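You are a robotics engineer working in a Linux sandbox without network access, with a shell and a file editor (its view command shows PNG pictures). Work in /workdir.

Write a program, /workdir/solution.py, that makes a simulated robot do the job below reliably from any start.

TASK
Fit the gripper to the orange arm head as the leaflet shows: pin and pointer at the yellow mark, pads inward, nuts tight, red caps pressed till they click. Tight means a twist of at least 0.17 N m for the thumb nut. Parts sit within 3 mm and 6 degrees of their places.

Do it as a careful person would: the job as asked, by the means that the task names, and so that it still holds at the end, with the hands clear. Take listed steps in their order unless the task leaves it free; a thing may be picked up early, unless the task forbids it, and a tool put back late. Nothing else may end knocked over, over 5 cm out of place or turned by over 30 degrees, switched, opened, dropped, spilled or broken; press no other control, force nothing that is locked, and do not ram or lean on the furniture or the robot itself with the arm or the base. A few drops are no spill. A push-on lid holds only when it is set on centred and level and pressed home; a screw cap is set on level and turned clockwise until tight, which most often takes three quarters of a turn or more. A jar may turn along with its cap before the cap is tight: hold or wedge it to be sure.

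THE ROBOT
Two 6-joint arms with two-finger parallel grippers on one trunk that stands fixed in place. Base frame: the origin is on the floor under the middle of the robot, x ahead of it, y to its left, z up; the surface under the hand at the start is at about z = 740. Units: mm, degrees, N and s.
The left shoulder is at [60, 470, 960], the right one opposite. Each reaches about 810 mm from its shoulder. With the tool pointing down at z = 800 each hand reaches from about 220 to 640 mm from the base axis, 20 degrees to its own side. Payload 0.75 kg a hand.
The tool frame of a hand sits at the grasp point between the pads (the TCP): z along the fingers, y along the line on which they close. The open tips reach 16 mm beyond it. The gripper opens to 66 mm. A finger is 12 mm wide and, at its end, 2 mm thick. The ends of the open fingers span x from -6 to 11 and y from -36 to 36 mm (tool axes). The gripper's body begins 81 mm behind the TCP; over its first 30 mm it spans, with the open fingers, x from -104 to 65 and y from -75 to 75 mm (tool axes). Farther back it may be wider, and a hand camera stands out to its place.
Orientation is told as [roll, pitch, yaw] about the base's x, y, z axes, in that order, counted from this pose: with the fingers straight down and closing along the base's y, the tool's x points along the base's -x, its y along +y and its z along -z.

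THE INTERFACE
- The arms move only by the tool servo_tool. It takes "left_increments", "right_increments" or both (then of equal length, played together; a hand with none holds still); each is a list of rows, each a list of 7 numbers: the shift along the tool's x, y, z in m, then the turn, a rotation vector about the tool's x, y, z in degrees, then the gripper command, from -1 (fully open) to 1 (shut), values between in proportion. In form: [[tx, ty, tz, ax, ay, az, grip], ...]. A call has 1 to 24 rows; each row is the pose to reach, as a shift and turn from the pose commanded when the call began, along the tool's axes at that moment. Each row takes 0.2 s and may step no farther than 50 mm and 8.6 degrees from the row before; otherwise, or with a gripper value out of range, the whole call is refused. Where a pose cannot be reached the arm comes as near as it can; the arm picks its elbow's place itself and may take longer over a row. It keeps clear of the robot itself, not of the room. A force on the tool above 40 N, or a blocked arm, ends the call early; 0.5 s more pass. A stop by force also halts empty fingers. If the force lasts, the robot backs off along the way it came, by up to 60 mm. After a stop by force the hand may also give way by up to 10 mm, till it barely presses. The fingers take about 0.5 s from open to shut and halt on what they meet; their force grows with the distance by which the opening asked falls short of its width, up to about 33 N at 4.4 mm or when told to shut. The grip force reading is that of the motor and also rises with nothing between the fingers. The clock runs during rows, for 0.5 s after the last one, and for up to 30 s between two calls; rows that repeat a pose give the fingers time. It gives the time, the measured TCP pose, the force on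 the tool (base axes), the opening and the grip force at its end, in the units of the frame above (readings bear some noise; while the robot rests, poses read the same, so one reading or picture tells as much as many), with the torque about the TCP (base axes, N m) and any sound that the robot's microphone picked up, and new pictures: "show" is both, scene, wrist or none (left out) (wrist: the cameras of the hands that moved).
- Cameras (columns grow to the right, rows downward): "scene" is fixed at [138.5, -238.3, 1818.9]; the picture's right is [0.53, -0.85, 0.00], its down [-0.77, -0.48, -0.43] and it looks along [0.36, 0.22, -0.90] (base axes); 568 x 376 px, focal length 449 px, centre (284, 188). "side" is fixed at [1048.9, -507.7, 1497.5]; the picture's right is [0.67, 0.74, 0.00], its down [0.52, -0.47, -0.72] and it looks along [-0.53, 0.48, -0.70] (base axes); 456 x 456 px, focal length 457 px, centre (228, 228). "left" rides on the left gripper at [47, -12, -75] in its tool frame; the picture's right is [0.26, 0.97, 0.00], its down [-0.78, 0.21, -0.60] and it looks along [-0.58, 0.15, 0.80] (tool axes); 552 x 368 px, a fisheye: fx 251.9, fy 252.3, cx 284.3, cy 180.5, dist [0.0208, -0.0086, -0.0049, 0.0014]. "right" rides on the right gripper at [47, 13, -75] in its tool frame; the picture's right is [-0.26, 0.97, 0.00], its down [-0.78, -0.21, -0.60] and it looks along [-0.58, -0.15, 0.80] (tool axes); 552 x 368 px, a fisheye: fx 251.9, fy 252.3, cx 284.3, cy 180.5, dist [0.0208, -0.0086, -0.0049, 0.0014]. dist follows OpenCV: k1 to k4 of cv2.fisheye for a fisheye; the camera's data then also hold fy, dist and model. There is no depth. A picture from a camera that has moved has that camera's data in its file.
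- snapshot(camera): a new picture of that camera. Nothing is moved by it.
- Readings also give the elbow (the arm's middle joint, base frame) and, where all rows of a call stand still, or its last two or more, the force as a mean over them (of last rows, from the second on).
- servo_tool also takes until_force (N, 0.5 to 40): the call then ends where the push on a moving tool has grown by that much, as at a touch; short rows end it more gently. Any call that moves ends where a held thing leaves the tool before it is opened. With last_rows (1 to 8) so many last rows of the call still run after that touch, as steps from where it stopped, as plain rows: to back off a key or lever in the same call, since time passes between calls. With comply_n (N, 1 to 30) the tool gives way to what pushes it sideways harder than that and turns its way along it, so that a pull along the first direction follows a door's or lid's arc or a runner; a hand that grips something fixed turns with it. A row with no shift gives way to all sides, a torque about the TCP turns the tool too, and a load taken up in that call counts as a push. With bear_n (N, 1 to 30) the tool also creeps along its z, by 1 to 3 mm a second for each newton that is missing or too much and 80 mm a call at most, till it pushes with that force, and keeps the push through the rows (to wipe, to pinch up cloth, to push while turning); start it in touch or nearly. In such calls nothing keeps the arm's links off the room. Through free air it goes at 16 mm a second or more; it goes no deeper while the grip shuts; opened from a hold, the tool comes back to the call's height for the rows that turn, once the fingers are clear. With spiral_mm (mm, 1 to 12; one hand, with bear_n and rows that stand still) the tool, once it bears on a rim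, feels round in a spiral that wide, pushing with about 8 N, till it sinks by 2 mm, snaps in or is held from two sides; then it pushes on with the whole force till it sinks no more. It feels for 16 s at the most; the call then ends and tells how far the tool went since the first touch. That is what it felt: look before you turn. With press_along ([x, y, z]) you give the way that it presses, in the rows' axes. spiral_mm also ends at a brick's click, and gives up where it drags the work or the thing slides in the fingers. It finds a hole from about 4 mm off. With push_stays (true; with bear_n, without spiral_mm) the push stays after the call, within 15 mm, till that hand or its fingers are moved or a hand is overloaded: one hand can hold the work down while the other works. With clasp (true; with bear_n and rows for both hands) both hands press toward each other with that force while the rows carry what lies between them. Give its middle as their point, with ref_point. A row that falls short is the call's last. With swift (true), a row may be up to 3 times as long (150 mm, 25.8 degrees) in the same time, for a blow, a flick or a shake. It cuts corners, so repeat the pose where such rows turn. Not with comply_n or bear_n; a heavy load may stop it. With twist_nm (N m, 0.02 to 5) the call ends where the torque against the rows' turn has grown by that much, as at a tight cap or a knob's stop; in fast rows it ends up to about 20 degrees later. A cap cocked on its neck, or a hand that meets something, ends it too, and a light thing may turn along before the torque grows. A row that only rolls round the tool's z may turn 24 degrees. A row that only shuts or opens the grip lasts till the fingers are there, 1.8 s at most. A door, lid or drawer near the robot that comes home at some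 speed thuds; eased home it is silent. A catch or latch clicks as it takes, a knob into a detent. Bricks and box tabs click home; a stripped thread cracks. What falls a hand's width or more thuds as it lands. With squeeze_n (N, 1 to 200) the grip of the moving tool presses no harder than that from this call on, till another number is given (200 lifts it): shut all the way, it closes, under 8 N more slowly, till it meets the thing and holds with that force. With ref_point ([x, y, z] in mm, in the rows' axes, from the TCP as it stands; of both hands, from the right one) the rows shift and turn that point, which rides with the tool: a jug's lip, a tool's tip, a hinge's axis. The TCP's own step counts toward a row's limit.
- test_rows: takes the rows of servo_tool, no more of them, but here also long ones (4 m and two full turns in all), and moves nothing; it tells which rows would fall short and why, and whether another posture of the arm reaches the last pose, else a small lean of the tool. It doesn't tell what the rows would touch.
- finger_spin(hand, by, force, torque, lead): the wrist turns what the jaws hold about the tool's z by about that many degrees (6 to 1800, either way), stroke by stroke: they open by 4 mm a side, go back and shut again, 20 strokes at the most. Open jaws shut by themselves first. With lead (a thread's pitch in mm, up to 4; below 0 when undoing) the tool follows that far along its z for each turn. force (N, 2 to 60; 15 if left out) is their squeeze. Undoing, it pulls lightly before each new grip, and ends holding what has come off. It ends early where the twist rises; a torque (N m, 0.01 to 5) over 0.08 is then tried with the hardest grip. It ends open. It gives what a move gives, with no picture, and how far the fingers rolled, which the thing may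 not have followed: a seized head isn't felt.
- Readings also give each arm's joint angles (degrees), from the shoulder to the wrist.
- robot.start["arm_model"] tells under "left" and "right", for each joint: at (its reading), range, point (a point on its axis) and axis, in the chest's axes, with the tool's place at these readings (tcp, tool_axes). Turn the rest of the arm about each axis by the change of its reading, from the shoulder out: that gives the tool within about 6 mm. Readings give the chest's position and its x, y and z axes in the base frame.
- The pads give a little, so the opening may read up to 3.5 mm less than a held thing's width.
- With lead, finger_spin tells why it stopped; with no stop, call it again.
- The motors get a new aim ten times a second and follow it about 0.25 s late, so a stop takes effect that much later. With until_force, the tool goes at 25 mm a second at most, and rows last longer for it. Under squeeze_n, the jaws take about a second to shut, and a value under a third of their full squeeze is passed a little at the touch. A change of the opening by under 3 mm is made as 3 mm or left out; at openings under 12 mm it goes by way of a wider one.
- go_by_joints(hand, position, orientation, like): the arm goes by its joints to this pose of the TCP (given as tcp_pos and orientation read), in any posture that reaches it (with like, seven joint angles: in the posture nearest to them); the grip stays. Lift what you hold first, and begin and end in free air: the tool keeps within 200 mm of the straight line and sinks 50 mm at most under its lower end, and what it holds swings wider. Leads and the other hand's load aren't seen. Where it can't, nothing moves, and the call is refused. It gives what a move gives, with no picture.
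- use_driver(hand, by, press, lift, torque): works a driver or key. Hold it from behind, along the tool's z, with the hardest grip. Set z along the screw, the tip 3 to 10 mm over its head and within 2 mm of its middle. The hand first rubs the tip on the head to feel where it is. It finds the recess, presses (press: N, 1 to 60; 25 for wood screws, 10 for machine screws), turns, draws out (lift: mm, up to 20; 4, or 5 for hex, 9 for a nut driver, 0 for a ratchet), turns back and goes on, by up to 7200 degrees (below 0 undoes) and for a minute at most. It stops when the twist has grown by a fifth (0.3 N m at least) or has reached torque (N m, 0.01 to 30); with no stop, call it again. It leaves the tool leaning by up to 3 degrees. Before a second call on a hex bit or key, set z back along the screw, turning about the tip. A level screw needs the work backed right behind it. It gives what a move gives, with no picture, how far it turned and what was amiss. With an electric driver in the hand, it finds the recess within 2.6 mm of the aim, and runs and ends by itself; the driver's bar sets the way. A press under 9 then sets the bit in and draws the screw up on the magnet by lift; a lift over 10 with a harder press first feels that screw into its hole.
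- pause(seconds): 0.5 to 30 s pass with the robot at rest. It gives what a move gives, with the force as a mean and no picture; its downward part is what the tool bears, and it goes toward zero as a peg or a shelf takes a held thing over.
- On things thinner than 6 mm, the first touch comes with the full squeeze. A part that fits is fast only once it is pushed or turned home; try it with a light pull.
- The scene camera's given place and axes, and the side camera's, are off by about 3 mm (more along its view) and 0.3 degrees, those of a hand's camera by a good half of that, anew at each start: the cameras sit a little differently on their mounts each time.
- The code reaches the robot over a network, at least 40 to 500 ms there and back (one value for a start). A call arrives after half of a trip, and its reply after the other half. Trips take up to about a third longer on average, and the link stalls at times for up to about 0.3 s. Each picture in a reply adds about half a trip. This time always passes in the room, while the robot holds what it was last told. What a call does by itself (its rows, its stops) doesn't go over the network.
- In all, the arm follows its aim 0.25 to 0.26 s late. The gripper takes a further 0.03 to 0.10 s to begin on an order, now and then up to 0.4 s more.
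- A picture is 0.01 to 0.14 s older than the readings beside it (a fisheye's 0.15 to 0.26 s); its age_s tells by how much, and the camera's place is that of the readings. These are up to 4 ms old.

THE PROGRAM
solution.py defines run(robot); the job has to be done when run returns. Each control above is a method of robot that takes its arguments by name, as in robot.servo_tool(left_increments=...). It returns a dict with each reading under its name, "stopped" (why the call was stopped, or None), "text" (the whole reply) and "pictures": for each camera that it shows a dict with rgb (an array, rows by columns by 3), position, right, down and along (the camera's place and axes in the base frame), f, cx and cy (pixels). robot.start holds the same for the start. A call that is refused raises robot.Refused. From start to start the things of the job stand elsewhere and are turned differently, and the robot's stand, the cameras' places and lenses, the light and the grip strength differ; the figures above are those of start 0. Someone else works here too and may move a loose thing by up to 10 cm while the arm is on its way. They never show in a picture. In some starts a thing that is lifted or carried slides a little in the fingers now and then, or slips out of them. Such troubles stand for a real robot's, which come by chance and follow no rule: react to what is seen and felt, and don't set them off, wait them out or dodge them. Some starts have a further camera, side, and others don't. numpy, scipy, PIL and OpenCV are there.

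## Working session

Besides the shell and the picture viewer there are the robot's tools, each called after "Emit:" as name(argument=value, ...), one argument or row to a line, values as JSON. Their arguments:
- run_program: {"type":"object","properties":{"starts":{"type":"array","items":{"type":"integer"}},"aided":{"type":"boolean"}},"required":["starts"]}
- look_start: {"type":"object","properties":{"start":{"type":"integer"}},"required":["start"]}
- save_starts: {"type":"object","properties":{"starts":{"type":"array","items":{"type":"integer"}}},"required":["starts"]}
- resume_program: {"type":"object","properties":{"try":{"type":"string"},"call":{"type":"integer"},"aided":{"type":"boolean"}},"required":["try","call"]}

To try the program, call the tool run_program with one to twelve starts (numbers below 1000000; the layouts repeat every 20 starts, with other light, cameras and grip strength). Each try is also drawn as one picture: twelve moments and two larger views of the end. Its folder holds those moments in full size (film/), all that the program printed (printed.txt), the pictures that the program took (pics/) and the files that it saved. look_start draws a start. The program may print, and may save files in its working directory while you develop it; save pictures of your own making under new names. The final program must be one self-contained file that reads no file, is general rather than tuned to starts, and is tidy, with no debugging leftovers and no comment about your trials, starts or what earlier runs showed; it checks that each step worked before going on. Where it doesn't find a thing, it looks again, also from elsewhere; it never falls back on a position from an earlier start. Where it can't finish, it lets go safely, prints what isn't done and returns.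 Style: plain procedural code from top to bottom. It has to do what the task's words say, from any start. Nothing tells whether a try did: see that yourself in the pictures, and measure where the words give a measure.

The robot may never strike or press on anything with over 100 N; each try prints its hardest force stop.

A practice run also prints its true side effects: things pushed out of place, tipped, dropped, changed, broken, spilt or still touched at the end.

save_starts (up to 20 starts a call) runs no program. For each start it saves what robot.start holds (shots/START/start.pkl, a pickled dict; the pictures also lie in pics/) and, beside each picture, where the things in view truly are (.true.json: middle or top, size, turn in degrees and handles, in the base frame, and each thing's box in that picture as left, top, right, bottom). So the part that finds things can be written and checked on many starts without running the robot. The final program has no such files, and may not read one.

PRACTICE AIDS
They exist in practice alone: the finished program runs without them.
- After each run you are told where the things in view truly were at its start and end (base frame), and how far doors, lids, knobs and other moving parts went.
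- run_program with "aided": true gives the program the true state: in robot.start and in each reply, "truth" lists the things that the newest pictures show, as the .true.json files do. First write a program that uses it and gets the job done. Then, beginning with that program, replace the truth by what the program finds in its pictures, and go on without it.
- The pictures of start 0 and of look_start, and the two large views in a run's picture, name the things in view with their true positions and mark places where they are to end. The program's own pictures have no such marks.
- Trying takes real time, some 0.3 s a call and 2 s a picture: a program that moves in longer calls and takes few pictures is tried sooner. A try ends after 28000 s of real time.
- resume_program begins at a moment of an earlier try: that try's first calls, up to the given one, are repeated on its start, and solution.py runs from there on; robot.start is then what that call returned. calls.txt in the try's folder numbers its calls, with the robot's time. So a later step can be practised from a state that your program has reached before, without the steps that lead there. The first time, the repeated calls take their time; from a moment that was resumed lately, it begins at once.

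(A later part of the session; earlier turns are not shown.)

```bash
cd /workdir && cat src/f_job.py
```

```text
# ---------------------------------------------------------------- measuring close by

def measure_head(view, seat, others=()):
    """The head's pose as this view shows it, surest near this seat."""
    head = world["head"]
    return fit_edges(view, head_model(), head, (2, 2, 1.5, 0.4, 0.4, 0.5), (6, 4, 3, 2, 1.5, 1), others, head @ seat)[1]


def locate(hand, kind, near, heights=(0,)):
    """Look for a part at about this pose on the head, or at one of these heights straight above it.

    Gives how well it shows, its pose on the head, and the head's pose.
    """
    view, model, options = look(hand), MODELS[kind], []
    head = measure_head(view, near, placed(model, world["head"] @ near))
    solids, spread = placed(head_model(), head), (0.25, 0.25, 3) if len(heights) > 1 else (2, 2, 0.2)
    for height in heights:
        found, T, _ = fit_edges(view, model, head @ raised(near, height), (*spread, 0.3, 0.3, 1), (5, 3, 2, 1.5, 1), solids)
        colours = match_colours(view, model, T, 0.5, solids, on_table=False)[0]
        options.append((np.sqrt(found * colours) * (1 if height == heights[0] else 0.9), inv(head) @ T, head))
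    return max(options, key=lambda option: option[0])


def holding(hand):
    load = arms[hand]["load"]
    return load is not None and abs(reading(hand, "grip_width") - load["width"] + 1) < 4.5


def measure_load(hand, view):
    """Measure where the held part sits between the fingers. It counts as having slid only where that fits clearly better."""
    load = arms[hand]["load"]
    if not holding(hand):
        raise Trouble(f"the {load['kind']} is not between the fingers")
    model, T, tip = MODELS[load["kind"]], view["tool"] @ load["pose"], view["tool"] @ TIP
    best = fit_edges(view, model, T, (1, 1, 1, 0.2, 0.2, 0.3), (4, 3, 2, 1.5, 1, 1), pivot=tip)[:2]
    slides = [(0, 0, 0), (0, 4, 0), (0, 8, 0), (0, -4, 0), (-4, 0, 0), (4, 0, 0), (4, 4, 0), (0, 0, 10), (0, 0, -10)]
    fits = [fit_edges(view, model, tip @ pose((x, 0, z), (0, turn, 0)) @ inv(tip) @ T, (3, 1, 3, 1, 6, 1), (5, 3, 2, 1.5, 1), pivot=tip)[:2]
            for x, z, turn in slides]
    slid = max(fits, key=lambda fit: fit[0])
    found, T = slid if slid[0] > best[0] + 0.14 else best
    load["pose"] = inv(view["tool"]) @ T
    return found


# ---------------------------------------------------------------- taking a part and setting it down

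def choose(kind, seat):
    """The part of this kind that is easiest to fit, freshly seen from close by, and its next move."""
    for part in world["loose"]:
        part["fresh"] = False
    for _ in range(6):
        search(kind)
        options = [(part, plan(part, seat)) for part in world["loose"] if part["kind"] == kind]
        part, move = min(options, key=lambda option: option[1]["cost"] - 1.5 * option[0]["fresh"] - 5 * option[0]["sure"])
        if not np.isfinite(move["cost"]):
            raise Trouble(f"no hand can take and fit the {kind}")
        hand, stand = move["hand"], move["start"]
        if not on_table(part) or part["fresh"] and norm(tool(hand)[:3, 3] - part["pose"][:3, 3]) < 220:
            return part, move
        aim = stand @ pose((-12, 0, -min(95 / -stand[2, 2], 120)))
        while clearance(within_reach(hand, aim, 597), hand_points(66), obstacles()) < 15:
            aim = raised(aim, 10)
        travel(hand, within_reach(hand, aim, 597))
        grip(hand, 66, 2)
        note_parts(look(hand))
    raise Trouble(f"the {kind} was not seen from close by")


def take(part, move):
    """Measure the part from just above, grip it and lift it."""
    hand, grasp, kind = move["hand"], move["grasp"], part["kind"]
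    part["pose"], opening = move["start"] @ inv(grasp["tool"]), min(grasp["width"] + 16, 66)
    grip(hand, max(opening, 32), 1)
    travel(hand, raised(move["start"], 26))
    settle(hand, raised(move["start"], 26), within=2, tries=2)
    if on_table(part):
        score, T = measure_part(look(hand), kind, part["pose"], obstacles(part))
    else:
        score, T, head = locate(hand, kind, inv(world["head"]) @ part["pose"])
        T = head @ T
    change = twist(inv(part["pose"]) @ T)
    if score < 0.55 or norm(change[:3]) > 14 or abs(change[5]) > 15:
        part["sure"] -= 0.3
        raise Trouble(f"the {kind} is not where it was seen")
    stand = T @ grasp["tool"]
    settle(hand, raised(stand, 22), within=1, tries=3)
    grip(hand, opening, 1)
    glide(hand, stand, 4, free=False)
    if (tool(hand) - stand)[2, 3] > 4:
        glide(hand, raised(stand, 30))
        raise Trouble(f"the fingers did not get down to the {kind}")
    settle(hand, stand, within=1, tries=2)
    grip(hand, 0, 4)
    held = inv(tool(hand)) @ T
    held[1, 3] = inv(grasp["tool"])[1, 3] + OFF_CENTRE
    arms[hand]["load"] = dict(grasp, kind=kind, pose=pose(held[:3, 3], twist(inv(grasp["tool"]))[3:]))
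    if not holding(hand):
        let_go(hand)
        raise Trouble(f"the fingers missed the {kind}")
    world["loose"] = [other for other in world["loose"] if other is not part]
    glide(hand, raised(stand, 30 if on_table(part) else DEPTH[kind] + 12), 6)
    measure_load(hand, look(hand))


def height_above(hand, place):
    return (inv(place) @ tool(hand) @ arms[hand]["load"]["pose"])[2, 3]


def lower(hand, place, height):
    """Take the held part straight up or down to this height above its place. Gives the height that it has got to."""
    glide(hand, place @ pose((0, 0, height)) @ inv(arms[hand]["load"]["pose"]), 2.0, free=False)
    return height_above(hand, place)


def let_go(hand):
    """Open the fingers a little and draw them back."""
    load = arms[hand]["load"]
    grip(hand, max(load["free"], load["width"] + 2.5), 3)
    arms[hand]["load"] = None
    glide(hand, raised(tool(hand) @ pose((0, 0, -40)), 8), 6)


def set_down(hand, place):
    """Stand the held part at this pose, on the table or on the flange."""
    load = arms[hand]["load"]
    travel(hand, raised(place, 20) @ inv(load["pose"]))
    measure_load(hand, look(hand))
    settle(hand, raised(place, 14) @ inv(load["pose"]), load["pose"], 1.5, 2)
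    if lower(hand, place, 2) > 8:
        lower(hand, place, 40)
        raise Trouble(f"something is in the way of the {load['kind']}")
    bear(hand, 4)
    let_go(hand)
    part = dict(kind=load["kind"], pose=place, sure=0.75)
    if not on_table(part):
        near = locate(hand, part["kind"], inv(world["head"]) @ place)[1]
        part["pose"] = world["head"] @ upright(*near[:2, 3], 0)
    world["loose"].append(part)


def put_aside(hand):
    """Stand the held part on a free spot."""
    load, solids = arms[hand]["load"], obstacles()
    grasp, shape = dict(load, tool=inv(load["pose"])), hand_points(min(load["width"] + 16, 66))
    cost, stand = min((best_stand(hand, load["kind"], grasp, spot, shape, solids) for spot in free_spots(load["kind"], solids)),
                      key=lambda option: option[0], default=(np.inf, None))
    if not np.isfinite(cost):
        raise Trouble(f"there is no place to set the {load['kind']} down")
    set_down(hand, stand @ load["pose"])


# ---------------------------------------------------------------- fitting a part

def sight_seat(hand, seat):
    """Measure the held part and the head in one picture. Gives the seat's pose."""
    load, view = arms[hand]["load"], look(hand)
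    measure_load(hand, view)
    held = view["tool"] @ load["pose"]
    place = measure_head(view, seat, placed(MODELS[load["kind"]], held)) @ seat
    if load["kind"] in ROUND:
        load["pose"] = load["pose"] @ pose(turn=(0, 0, yaw_of(inv(held) @ place)))
    return place


def align(hand, seat):
    """Hold the part just above its seat, by sight. Gives the seat's pose as seen from there."""
    load = arms[hand]["load"]
    place, height = world["head"] @ seat, DEPTH[load["kind"]] + HOVER
    for attempt in range(4):
        stand = place @ inv(load["pose"])
        if norm(wrist_reach(hand, raised(stand, height))) > 603 or clearance(stand, hand_points(load["width"] - 2), head_solids()) < -2.5:
            raise Trouble(f"the {load['kind']} cannot be fitted as it is held")
        if attempt == 0:
            travel(hand, raised(stand, height + 8))
        settle(hand, raised(stand, height), load["pose"], 1.2)
        place = sight_seat(hand, seat)
        miss = twist(inv(raised(place, height)) @ tool(hand) @ load["pose"])
        if norm(miss[:2]) < 4 and norm(miss[3:]) < 2:
            settle(hand, raised(place, height - 2) @ inv(load["pose"]), load["pose"], 0.6)
            return place
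    raise Trouble(f"the {load['kind']} does not come to rest over its seat")


def sink(hand, place, height):
    """Bear the held part down to this height; where it lands on a rim, feel round for the hole. Tells if it got there."""
    lower(hand, place, DEPTH[arms[hand]["load"]["kind"]] - 3)
    bear(hand, 5)
    for radius in (2.5, 4):
        before = height_above(hand, place)
        if before > height and holding(hand) and not world["clicked"]:
            bear(hand, 12, spiral_mm=radius)
            if height < height_above(hand, place) < before - 4:
                bear(hand, 12, spiral_mm=2.5)
    return height_above(hand, place) <= height


def press_home(hand):
    """Press the held cap down, ever harder. Tells if it clicked."""
    for force in (14, 21, 28):
        if not world["clicked"]:
            bear(hand, force)
    return world["clicked"]


def insert(hand, seat):
    """Put the held part into its seat; a nut only onto its stud. Gives the seat's pose."""
    load, world["clicked"] = arms[hand]["load"], False
    kind = load["kind"]
    height = dict(nut=DEPTH["nut"] + 1.5, cap=6.5).get(kind, 2.5)
    for _ in range(3):
        place = align(hand, seat)
        down = sink(hand, place, height)
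        if kind == "cap":
            if world["clicked"] or down and press_home(hand):
                return place
        elif down and height_above(hand, sight_seat(hand, seat)) <= height:
            return place
        glide(hand, raised(tool(hand), DEPTH[kind] + HOVER - height_above(hand, place)), 3)
    raise Trouble(f"the {kind} does not go into its seat")


# ---------------------------------------------------------------- turning a nut
# The tool leans, so it swings round the stud's axis, stroke by stroke. A stop on torque takes effect late and then
# turns the nut back, so the twist is only tried in slow rows, and the last turn is always a plain one.

PITCH = 1.25
TIGHT = 0.25  # N m, with some to spare over what is asked


def turn(hand, place, angles, **options):
    """Swing the tool clockwise round the stud through these angles, following the thread."""
    T, axis = tool(hand), pose(place[:3, 3])
    poses = [axis @ pose((0, 0, -angle * PITCH / 360), (0, 0, -angle)) @ inv(axis) @ T for angle in angles]
    return follow(hand, [backward(hand, within_reach(hand, T, 603)) for T in poses], free=False, **options)


def longest_stroke(hand, place):
    """The tool's yaws and its lean for the longest clockwise stroke that this hand can make on a nut."""
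    heading = np.degrees(np.arctan2(*(place[:3, 3] - shoulder(hand))[1::-1]))
    solids, shape, best = obstacles(), hand_points(34), ([], 0)
    for lean in (0, 8, 16, 24, 31, 38):
        yaws = []
        for yaw in np.arange(heading + 88, heading - 89, -8):
            T = tool_at(place[:3, 3] + [0, 0, 12], yaw, lean)
            yaws = yaws + [yaw] if strain(hand, raised(T, DEPTH["nut"])) < 6 and clearance(T, shape, solids) > 1.5 else []
            if len(yaws) > len(best[0]) + 2 * (lean > 16):
                best = (yaws, lean)
    return best


def tighten(seat):
    """Screw down the nut that stands on this stud till it takes the twist asked for."""
    strokes = {hand: longest_stroke(hand, world["head"] @ seat) for hand in HANDS}
    hand = max(HANDS, key=lambda hand: len(strokes[hand][0]))
    yaws, lean = strokes[hand]
    if len(yaws) < 4:
        raise Trouble("no hand can turn the nut")
    grip(hand, 34, 1)
    travel(hand, tool_at((world["head"] @ seat)[:3, 3] + [0, 0, 48], yaws[len(yaws) // 2], lean))
    score, nut, head = locate(hand, "nut", seat, (7, 3.5, 0))
    if score < 0.5 or norm((nut - seat)[:2, 3]) > 3:
        raise Trouble("the nut is not on its stud")
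    place, left, held = head @ seat, (nut - seat)[2, 3], 0
    way = yaws[len(yaws) // 2::-1]
    glide(hand, tool_at(place[:3, 3] + [0, 0, 12 + left], way[0], lean), 5)
    while held < 2 and left > -4:
        poses = [tool_at(place[:3, 3] + [0, 0, 12 + max(left, 0)], yaw, lean) for yaw in way]
        follow(hand, [backward(hand, T) for T in poses])
        settle(hand, poses[-1], within=1.5, tries=1)
        grip(hand, 0, 3)
        if abs(reading(hand, "grip_width") - 23) > 3:
            grip(hand, 34, 2)
            raise Trouble("the fingers missed the nut")
        tried = 16 if left < 1 else 0
        stopped = tried and turn(hand, place, np.linspace(0, tried, 12)[1:], twist_nm=TIGHT)["stopped"]
        held = held + 1 if "torque" in str(stopped) else 0
        count = 2 if held else len(yaws) - 1 - tried // 8
        turn(hand, place, 8 * np.arange(1, count + 1))
        grip(hand, 34, 2)
        left -= (tried + 8 * count) * PITCH / 360
        way = yaws[count + tried // 8::-1]
    glide(hand, raised(tool(hand), 40), 6)
    score, nut, _ = locate(hand, "nut", seat, (0, 3.5, 7))
    if held < 2 or (nut - seat)[2, 3] > 2:
        raise Trouble("the nut is not tight")


# ---------------------------------------------------------------- the job

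def bring(kind, seat):
    """Take a part of this kind to its seat, by way of other spots if need be, and check that it sits there."""
    world["detours"] = 0
    while True:
        part, move = choose(kind, seat)
        hand, place = move["hand"], move["end"] @ inv(move["grasp"]["tool"])
        take(part, move)
        if move["spot"] is None:
            break
        set_down(hand, place)
        world["detours"] += 1
    place = insert(hand, inv(world["head"]) @ place)
    if kind == "nut":
        turn(hand, place, np.arange(8, FIRST_TURN + 1, 8))
    let_go(hand)
    if kind != "nut":
        score, T, _ = locate(hand, kind, seat, np.arange(0, DEPTH[kind] + 2, 4))
        if score < 0.5:
            raise Trouble(f"the {kind} does not show in its seat")
        if norm((T - seat)[:3, 3]) > 3.5:
            world["loose"].append(dict(kind=kind, pose=world["head"] @ T, sure=1.0))
            raise Trouble(f"the {kind} is not down in its seat")


def free_hands():
    """Set down what the hands still hold after a step that did not work."""
    for hand in HANDS:
        if holding(hand):
            put_aside(hand)
        arms[hand]["load"] = None


def persist(step, *arguments, tries=5):
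    """Do a step, and do it again where it does not work."""
    for attempt in range(1, tries + 1):
        try:
            free_hands()
            return step(*arguments)
        except (Trouble, world["robot"].Refused) as trouble:
            if attempt == tries:
                raise Trouble(trouble)
            print(f"Trying again: {trouble}")


def begin(robot):
    world.update(robot=robot, reading=robot.start, greens={}, fitted=[], loose=[], walls=[], sightings=[], searches=1, clicked=False)
    for hand in HANDS:
        mount = pose((47.15, -12.5 * SIDE[hand], -75.4), twist(inv(read_pose(hand)) @ camera_pose(robot.start["pictures"][hand]))[3:])
        arms[hand] = {"given mount": mount, "mount": mount, "offsets": np.zeros(6), "load": None, "opening": 66.0}


def survey():
    """Find the head, calibrate both arms on it, and map the table and the parts."""
    for hand in HANDS:
        take_over(hand)
    views = [look("scene")]
    score, head = find_head(views[0])
    world.update(head=head, calibration=np.r_[head[:3, 3], yaw_of(head), np.zeros(24)])
    world["first guess"] = world["calibration"].copy()
    for hand in HANDS:
        calibrate(hand)
        views += overview(hand, 0)
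    world["table"], world["walls"] = map_table(views, head_solids())
    for view in views[1:]:
        note_parts(view)


def fit_part(kind, seat):
    persist(bring, kind, seat)
    if kind == "nut":
        persist(tighten, seat, tries=3)
    world["fitted"].append((kind, seat))


def run(robot):
    begin(robot)
    try:
        persist(survey, tries=2)
        for kind, seat in STEPS:
            fit_part(kind, seat)
    except Trouble as trouble:
        print(f"Not done: {', '.join(kinds_left())} ({trouble})")
    for hand in HANDS:
        park(hand)
```

```bash
cd /workdir && sed -n 262,285p src/c_vision.py; sed -n 1,48p src/d_motion.py; cat exp/tail.py; cat dv.py; cat o1.py; cat k1.py; ls exp runs | head -150
```

```text
        if score > 0.5:
            score, T = measure_part(view, kind, T, others)
            covered = patch.copy()
            covered[patch] = np.isfinite(cast(placed(MODELS[kind], T), eye, cells - eye)[0])
            if score > 0.62 and covered.sum() * MAP_CELL ** 2 > 0.3 * size ** 2:
                options.append((score, kind, T, covered))
    return max(options, key=lambda option: option[0] * option[3].sum() ** 0.12, default=None)


def find_parts(view, kinds, others, walls):
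    """The parts of these kinds that stand on the table in a hand camera's view, each with how sure that is."""
    maps, seen = from_above(view, TABLE_Z + 6, others)
    eye, parts = view["pose"][:3, 3], []
    near = (MAP_X - eye[0]) ** 2 + (MAP_Y - eye[1]) ** 2 + (TABLE_Z - eye[2]) ** 2 < 560 ** 2
    waiting = patches(opened((maps[..., 0] < 0.5) & seen & near & (walls[0][1] > 6), 5))
    while waiting:
        patch = waiting.pop()
        best = explain_patch(view, patch, maps, kinds, others)
        if best:
            score, kind, T, covered = best
            sure = score * (0.5 + 0.5 * share_shown(view, kind, T, others)) * (1 - norm(T[:3, 3] - eye) / 2500)
            parts.append(dict(kind=kind, pose=T, sure=sure))
            waiting += patches(opened(patch & ~grown(covered, 7), 7))
    return parts
# ---------------------------------------------------------------- what is known

world = {}  # the robot, its last readings, the head's pose, and the things on the table and on the head
arms = {}  # for each hand: its last command, its calibration, how its joints trail, and what it holds


def ask(control, **arguments):
    reply = getattr(world["robot"], control)(**arguments)
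    if "left_tcp_pos" in reply:
        world["reading"] = reply
    for sound in re.findall("snap|click|pop", str(reply.get("heard", ""))):
        world["clicked"] = sound != "pop"
    return reply


def reading(hand, name):
    return np.array(world["reading"][f"{hand}_{name}"], float)


def read_pose(hand):
    T = pose(reading(hand, "tcp_pos"))
    T[:3, :3] = Rotation.from_euler("xyz", reading(hand, "orientation"), degrees=True).as_matrix()
    return T @ DOWN


def read_joints(hand):
    """The joint readings, sharpened with the finer reading of the tool's pose."""
    q = np.delete(reading(hand, "joint angles"), 2)
    J = jacobian(hand, q)
    return q + np.linalg.solve(J.T @ J + 0.5 * np.eye(6), J.T @ difference(read_pose(hand), forward(hand, q)))


def joints(hand):
    return read_joints(hand) + arms[hand]["offsets"]


def tool(hand):
    return forward(hand, joints(hand))


def head_model(seats=None):
    """The head with the parts fitted so far, in its own frame."""
    return HEAD + [s for kind, seat in world["fitted"] if seats is None or kind in seats for s in placed(MODELS[kind], seat)]


def obstacles(but=None):
    loose = [dict(s, margin=3) for part in world["loose"] if part is not but for s in placed(MODELS[part["kind"]], part["pose"])]
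    return placed(head_model(), world["head"]) + loose + [ROBOT_STAND]


# ======== development wrapper ========
import pickle as _pk, time as _tm, traceback as _tb, base64 as _b64, zlib as _zl
np.set_printoptions(precision=2,suppress=True,linewidth=200)
_D=dict(calls=[],fits=[],views=[],states=[],n=0,ev=[]); _T={}; _log=open('log.txt','w'); _print=print
def print(*a): _print(*a); _print(_D['n'],*a,file=_log,flush=True)
def _say(*a): _print(' %d'%_D['n'],*a,file=_log,flush=True)
_NAME={'centring ring':'ring','index pin':'pin','adaptor plate':'plate','gripper body':'body','thick washer':'washer','gripper finger':'finger','thumb nut':'nut','lock cap':'cap'}
_ask=ask
def ask(control,**k):
    r=_ask(control,**k); _D['n']+=1
    _D['calls'].append((control,k,{a:b for a,b in r.items() if a!='pictures'}))
    if 'out of reach' in r.get('text',''): _say('  [short]',r['text'][r['text'].index('out of reach')+45:].split('\n')[0][:130])
    if r.get('stopped'): _say('  [st]',r['stopped'][:110])
    if r.get('heard'): _say('  [heard]',r['heard'])
    return r
_look=look
def look(c):
    v=_look(c); v['id']=len(_D['views']); _D['views'].append(dict({k:x for k,x in v.items() if k not in('maps','smooth')},cam=c,call=_D['n'],green=np.median(world['greens'].get(c,[np.array([117.,150,122])]),0),truth=_D['calls'][-1][2].get('truth'),state=_pack())); return v
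def _pack(): return _pk.dumps(({k:v for k,v in world.items() if k not in('robot','reading','walls','table','sightings','greens')},arms))
def _state():
    w={k:v for k,v in world.items() if k not in('robot','reading')}; _D['states'].append((_D['n'],_zl.compress(_pk.dumps((w,arms)))))
def _restore(robot,blob):
    w,a=_pk.loads(_zl.decompress(_b64.b64decode(blob))); world.update(w,robot=robot,reading=robot.start,clicked=False); arms.update(a); _D['n']=_N0; _D['calls'].append(('start',{},{k:x for k,x in robot.start.items() if k!='pictures'}))
def _truth(kind=None):
    for c in _D['calls'][::-1]:
        if c[2].get('truth'): return [(_NAME[t['name']],t['centre'],t['yaw'],t['tilt'],t['foot_top_z'][0]) for t in c[2]['truth'] if t['name'] in _NAME and kind in (None,_NAME[t['name']])]
    return []
def _tr(kind,T):
    ts=_truth(kind)
    if not ts: return ''
    t=min(ts,key=lambda t:norm(np.array(t[1])-T[:3,3])); return 'TRUE %s y%d t%d'%(' '.join('%d'%x for x in t[1]),t[2],t[3])
def _guard(f,robot):
    try: f(robot)
    except Exception: print(_tb.format_exc()[-1200:])
    _pk.dump(_D,open('dev.pkl','wb')); print('calls',_D['n'],'views',len(_D['views']),'cpu %.0f'%_tm.process_time(),'time',world['reading']['time'],'settle',np.mean(_D.get('settles',[0]),0))
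def _f(x):
    if isinstance(x,np.ndarray) and x.shape==(4,4): return '<%.1f %.1f %.1f y%.1f t%.1f>'%(*x[:3,3],yaw_of(x),tilt_of(x))
    if isinstance(x,(tuple,list)): return ' '.join(map(_f,x))
    if isinstance(x,np.ndarray): return str(np.round(x,1))
    return '%.2f'%x if isinstance(x,float) else str(x)[:40]
def _trace(name,fmt):
    f=globals()[name]
    def g(*a,**k):
        r=f(*a,**k); _say(name,fmt(r,*a)); return r
    globals()[name]=g
_fe=fit_edges
def fit_edges(*a,**k):
    r=_fe(*a,**k); _T.setdefault('f',[]).append(r[0]); return r
_trace('choose',lambda r,*a:'==== %s %s %s lean%d cost%.1f %s t%.0f'%(a[0],_f(r[0]['pose']),r[1]['hand'],r[1]['grasp']['lean'],r[1]['cost'],'RELAY'+_f(r[1]['spot']) if r[1]['spot'] is not None else '',world['reading']['time']))
_ml=measure_load
def measure_load(h,v):
    a=arms[h]['load']['pose']; _T['f']=[]; r=_ml(h,v); L=arms[h]['load']; T=v['tool']@L['pose']
    _say('load v%d f%.2f (tight %.2f wide %.2f)'%(v['id'],r,_T['f'][0],max(_T['f'][1:])),_f(twist(inv(TIP)@L['pose']@inv(a)@TIP)),'w%.1f'%reading(h,'grip_width'),'t%.1f'%tilt_of(T),_tr(L['kind'],T)); return r
_trace('measure_head',lambda r,v,seat,*a:'f%.2f '%_T['f'][-1]+_f(difference(r@seat,world['head']@seat)))
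_trace('lower',lambda r,h,p,z:'%.1f -> %.1f xy%s'%(z,r,_f((inv(p)@tool(h)@arms[h]['load']['pose'])[:2,3])))
_trace('locate',lambda r,h,k,near,*a:'v%d %.2f '%(len(_D['views'])-1,r[0])+_f(twist(inv(near)@r[1]))+_tr(k,r[2]@r[1]))
_trace('bear',lambda r,h,f:'%d N t%.1f '%(f,r['time']-_D['calls'][-2][2].get('time',0))+_f(difference(tool(h)@TIP,forward(h,_q(h,-2)+arms[h]['offsets'])@TIP))+' F'+_f(reading(h,'ft_force'))+_txt(r)+(_tr(arms[h]['load']['kind'],tool(h)) if arms[h]['load'] else ''))
_trace('turn',lambda r,h,p,a:'%d Mz%.2f w%.1f %s'%(a[-1],reading(h,'torque')[2],reading(h,'grip_width'),_tr('nut',p)))
_trace('longest_stroke',lambda r,h,p:'%s %d lean %d'%(h,8*len(r[0])-8,r[1]))
_trace('sight_head',lambda r,h:'%s %s f%.2f'%(h,r,_T['f'][-1])+_f(world['head']))
_trace('find_head',lambda r,*a:_f(r))
_trace('note_parts',lambda r,v:'v%d '%v['id']+' '.join('%s%.2f(%d,%d)'%(p['kind'][:2],p['sure'],*p['pose'][:2,3]) for p in world['loose'] if p.get('fresh')))
_mp=measure_part
def measure_part(v,k,T,o):
    r=_mp(v,k,T,o)
    if _sys._getframe(1).f_code.co_name=='take': _say('part v%d %.2f'%(v['id'],r[0]),_f(twist(inv(T)@r[1])))
    return r
import sys as _sys
def _txt(r): return ' | '.join(l for l in r['text'].split('\n') if not l.startswith(('left_','right_','time','chest','left joints','right joints','stopped')))[:300].replace('tool went since the first touch','')
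def _q(h,i):
    w=world['reading']; world['reading']=[c[2] for c in _D['calls'] if 'left_tcp_pos' in c[2]][i]; q=read_joints(h); world['reading']=w; return q
_se=settle
def settle(h,g,*a,**k):
    n=_D['n']; r=_se(h,g,*a,**k); _D.setdefault('settles',[]).append((_D['n']-n,r)); return r
_fp=fit_part
def fit_part(kind,seat): _state(); _fp(kind,seat)
_run=run
def run(robot): _guard(_run,robot)
exec(open('/workdir/lib.py').read())
import zlib,pickle,glob,sys,time
from mont import mont
np.set_printoptions(precision=2,suppress=True,linewidth=200)
NAME={'centring ring':'ring','index pin':'pin','adaptor plate':'plate','gripper body':'body','thick washer':'washer','gripper finger':'finger','thumb nut':'nut','lock cap':'cap'}
def tpose(t):
    k=NAME[t['name']]; return k,upright(*t['centre'][:2],t['foot_top_z'][0],t['yaw'])@pose({'body':(-6,0,0),'finger':(0,8,0)}.get(k,(0,0,0)))
def load(run,s=None): return pickle.load(open(glob.glob(f'/workdir/runs/{run:03d}_start{"*" if s is None else s}/dev.pkl')[0],'rb'))
def getview(D,i):
    v=D['views'][i]; w=make_view(v['lens'],v['pose'],v['green']); w.update({k:x for k,x in v.items()}); return w
def draw(v,model,T,others=(),im=None,s=1,col=(255,0,255),o=(0,0),sp=3):
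    eye=carried(inv(T),v['pose'][:3,3]); P,_=edge_points(model,eye,sp*norm(eye)/v['lens']['f']); R=P-eye
    ok=(cast(model,eye,R)[0]>1-.5/norm(R,axis=1))&shown(v,carried(T,P),others); uv=pixels_of(v,carried(T,P[ok]))
    if im is not None:
        for u in (uv-o+.5)*s-.5: cv2.circle(im,tuple((u*16).astype(int)),14 if s<2 else 18,col,-1,cv2.LINE_AA,4)
    return uv
def overlay(v,items,size=440,pad=20,txt=''):
    uv=np.concatenate([draw(v,*it) for it in items]); H,W=v['smooth'].shape[:2]
    if len(uv)==0 or pad>300: lo,hi=np.zeros(2,int),np.array([W,H])
    else: lo=np.maximum(uv.min(0)-pad,0).astype(int); hi=np.minimum(uv.max(0)+pad,(W,H)).astype(int)
    s=size/(hi-lo).max(); im=cv2.resize(np.clip(v['lens']['rgb'][lo[1]:hi[1],lo[0]:hi[0]]*(np.array([117,150,122])/v['green']),0,255).astype(np.uint8)[...,::-1],None,fx=s,fy=s,interpolation=cv2.INTER_CUBIC)
    for it,c in zip(items,[(255,0,255),(255,255,0),(0,255,255)]*9): draw(v,*it[:2],it[2] if len(it)>2 else (),im,s,c,lo)
    if v['jaws']: im=im[::-1,::-1].copy()
    cv2.putText(im,txt,(3,14),0,.5,(0,0,0),3); cv2.putText(im,txt,(3,14),0,.5,(255,255,255),1); return im
def state(D,i=-1):
    b=D['states'][i][1]; w,a=pickle.loads(b if b[:1]==b'\x80' else zlib.decompress(b)); world.update(w); arms.update(a)
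def vstate(D,i):
    w,a=pickle.loads(D['views'][i]['state']); world.update(w); arms.update(a); return getview(D,i)
from dv import *
D=load(int(sys.argv[1]),sys.argv[2]); state(D); ims=[]
for a in sys.argv[3:]:
    i=int(a.rstrip('hw')); v=vstate(D,i); hand=v['cam']; L=arms[hand]['load']; items=[]
    if L:
        T=fit_edges(v,MODELS[L['kind']],v['tool']@L['pose'],(1,1,1,.2,.2,.3),(4,3,2,1.5,1,1),pivot=v['tool']@TIP)[1]; items.append((MODELS[L['kind']],T))
    if 'h' in a:
        seat=STEPS[len(world['fitted'])][1]; o=placed(MODELS[L['kind']],T) if L else []
        items.append((head_model(),measure_head(v,seat,o),o))
    ims.append(overlay(v,items or [(MODELS['cap'],np.eye(4))],460,999 if 'w' in a else 22,'v%d'%i))
ims=[cv2.copyMakeBorder(im,0,460-im.shape[0],0,460-im.shape[1],0) for im in ims]; ims+=[ims[0]*0]*(-len(ims)%3)
cv2.imwrite('view/a.png',np.vstack([np.hstack(ims[i:i+3]) for i in range(0,len(ims),3)]))
from dv import *
D=load(int(sys.argv[1]),sys.argv[2]); state(D); hand=sys.argv[3]; a,b=int(sys.argv[4]),int(sys.argv[5])
n0=D['n']-len(D['calls'])
for i,(c,k,r) in enumerate(D['calls']):
    n=n0+i+1
    if a<=n<=b:
        if 'left_tcp_pos' not in r: print(n,c); continue
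        world['reading']=r; T=tool(hand)@TIP; rows=k.get(hand+'_increments',[])
        print(n,c[:5],len(rows),'t%.1f'%r['time'],T[:3,3].round(1),'q',joints(hand).round(1),'F',reading(hand,'ft_force').round(0),'M',reading(hand,'torque').round(2),'w',r[hand+'_grip_width'],{x:y for x,y in k.items() if 'incre' not in x and x!='press_along'} if c=='servo_tool' else '',(r['stopped'] or '')[:40], 'SHORT' if 'out of reach' in r['text'] else '')
print(np.round(D.get('settles',[]),1).tolist())
exp:
blob.py
e1.py
e2.py
e3.py
e4.py
full.py
lib0.py
t1.py
t10.py
t2.py
t3.py
t4.py
t5.py
t6.py
t7.py
t8.py
t9.py
tail.py

runs:
002_start9
003_start5
004_start5
005_start5
006_start5
007_start0
007_start10
007_start13
007_start3
008_start21
008_start22
008_start24
008_start26
008_start27
008_start28
008_start29
008_start31
009_start0
010_start0
011_start0
012_start0
013_start0
014_start0
015_start0
016_start0
017_start0
018_start0
019_start0
020_start40
020_start41
020_start42
020_start43
020_start44
020_start47
020_start50
020_start51
020_start52
020_start53
020_start57
020_start58
```

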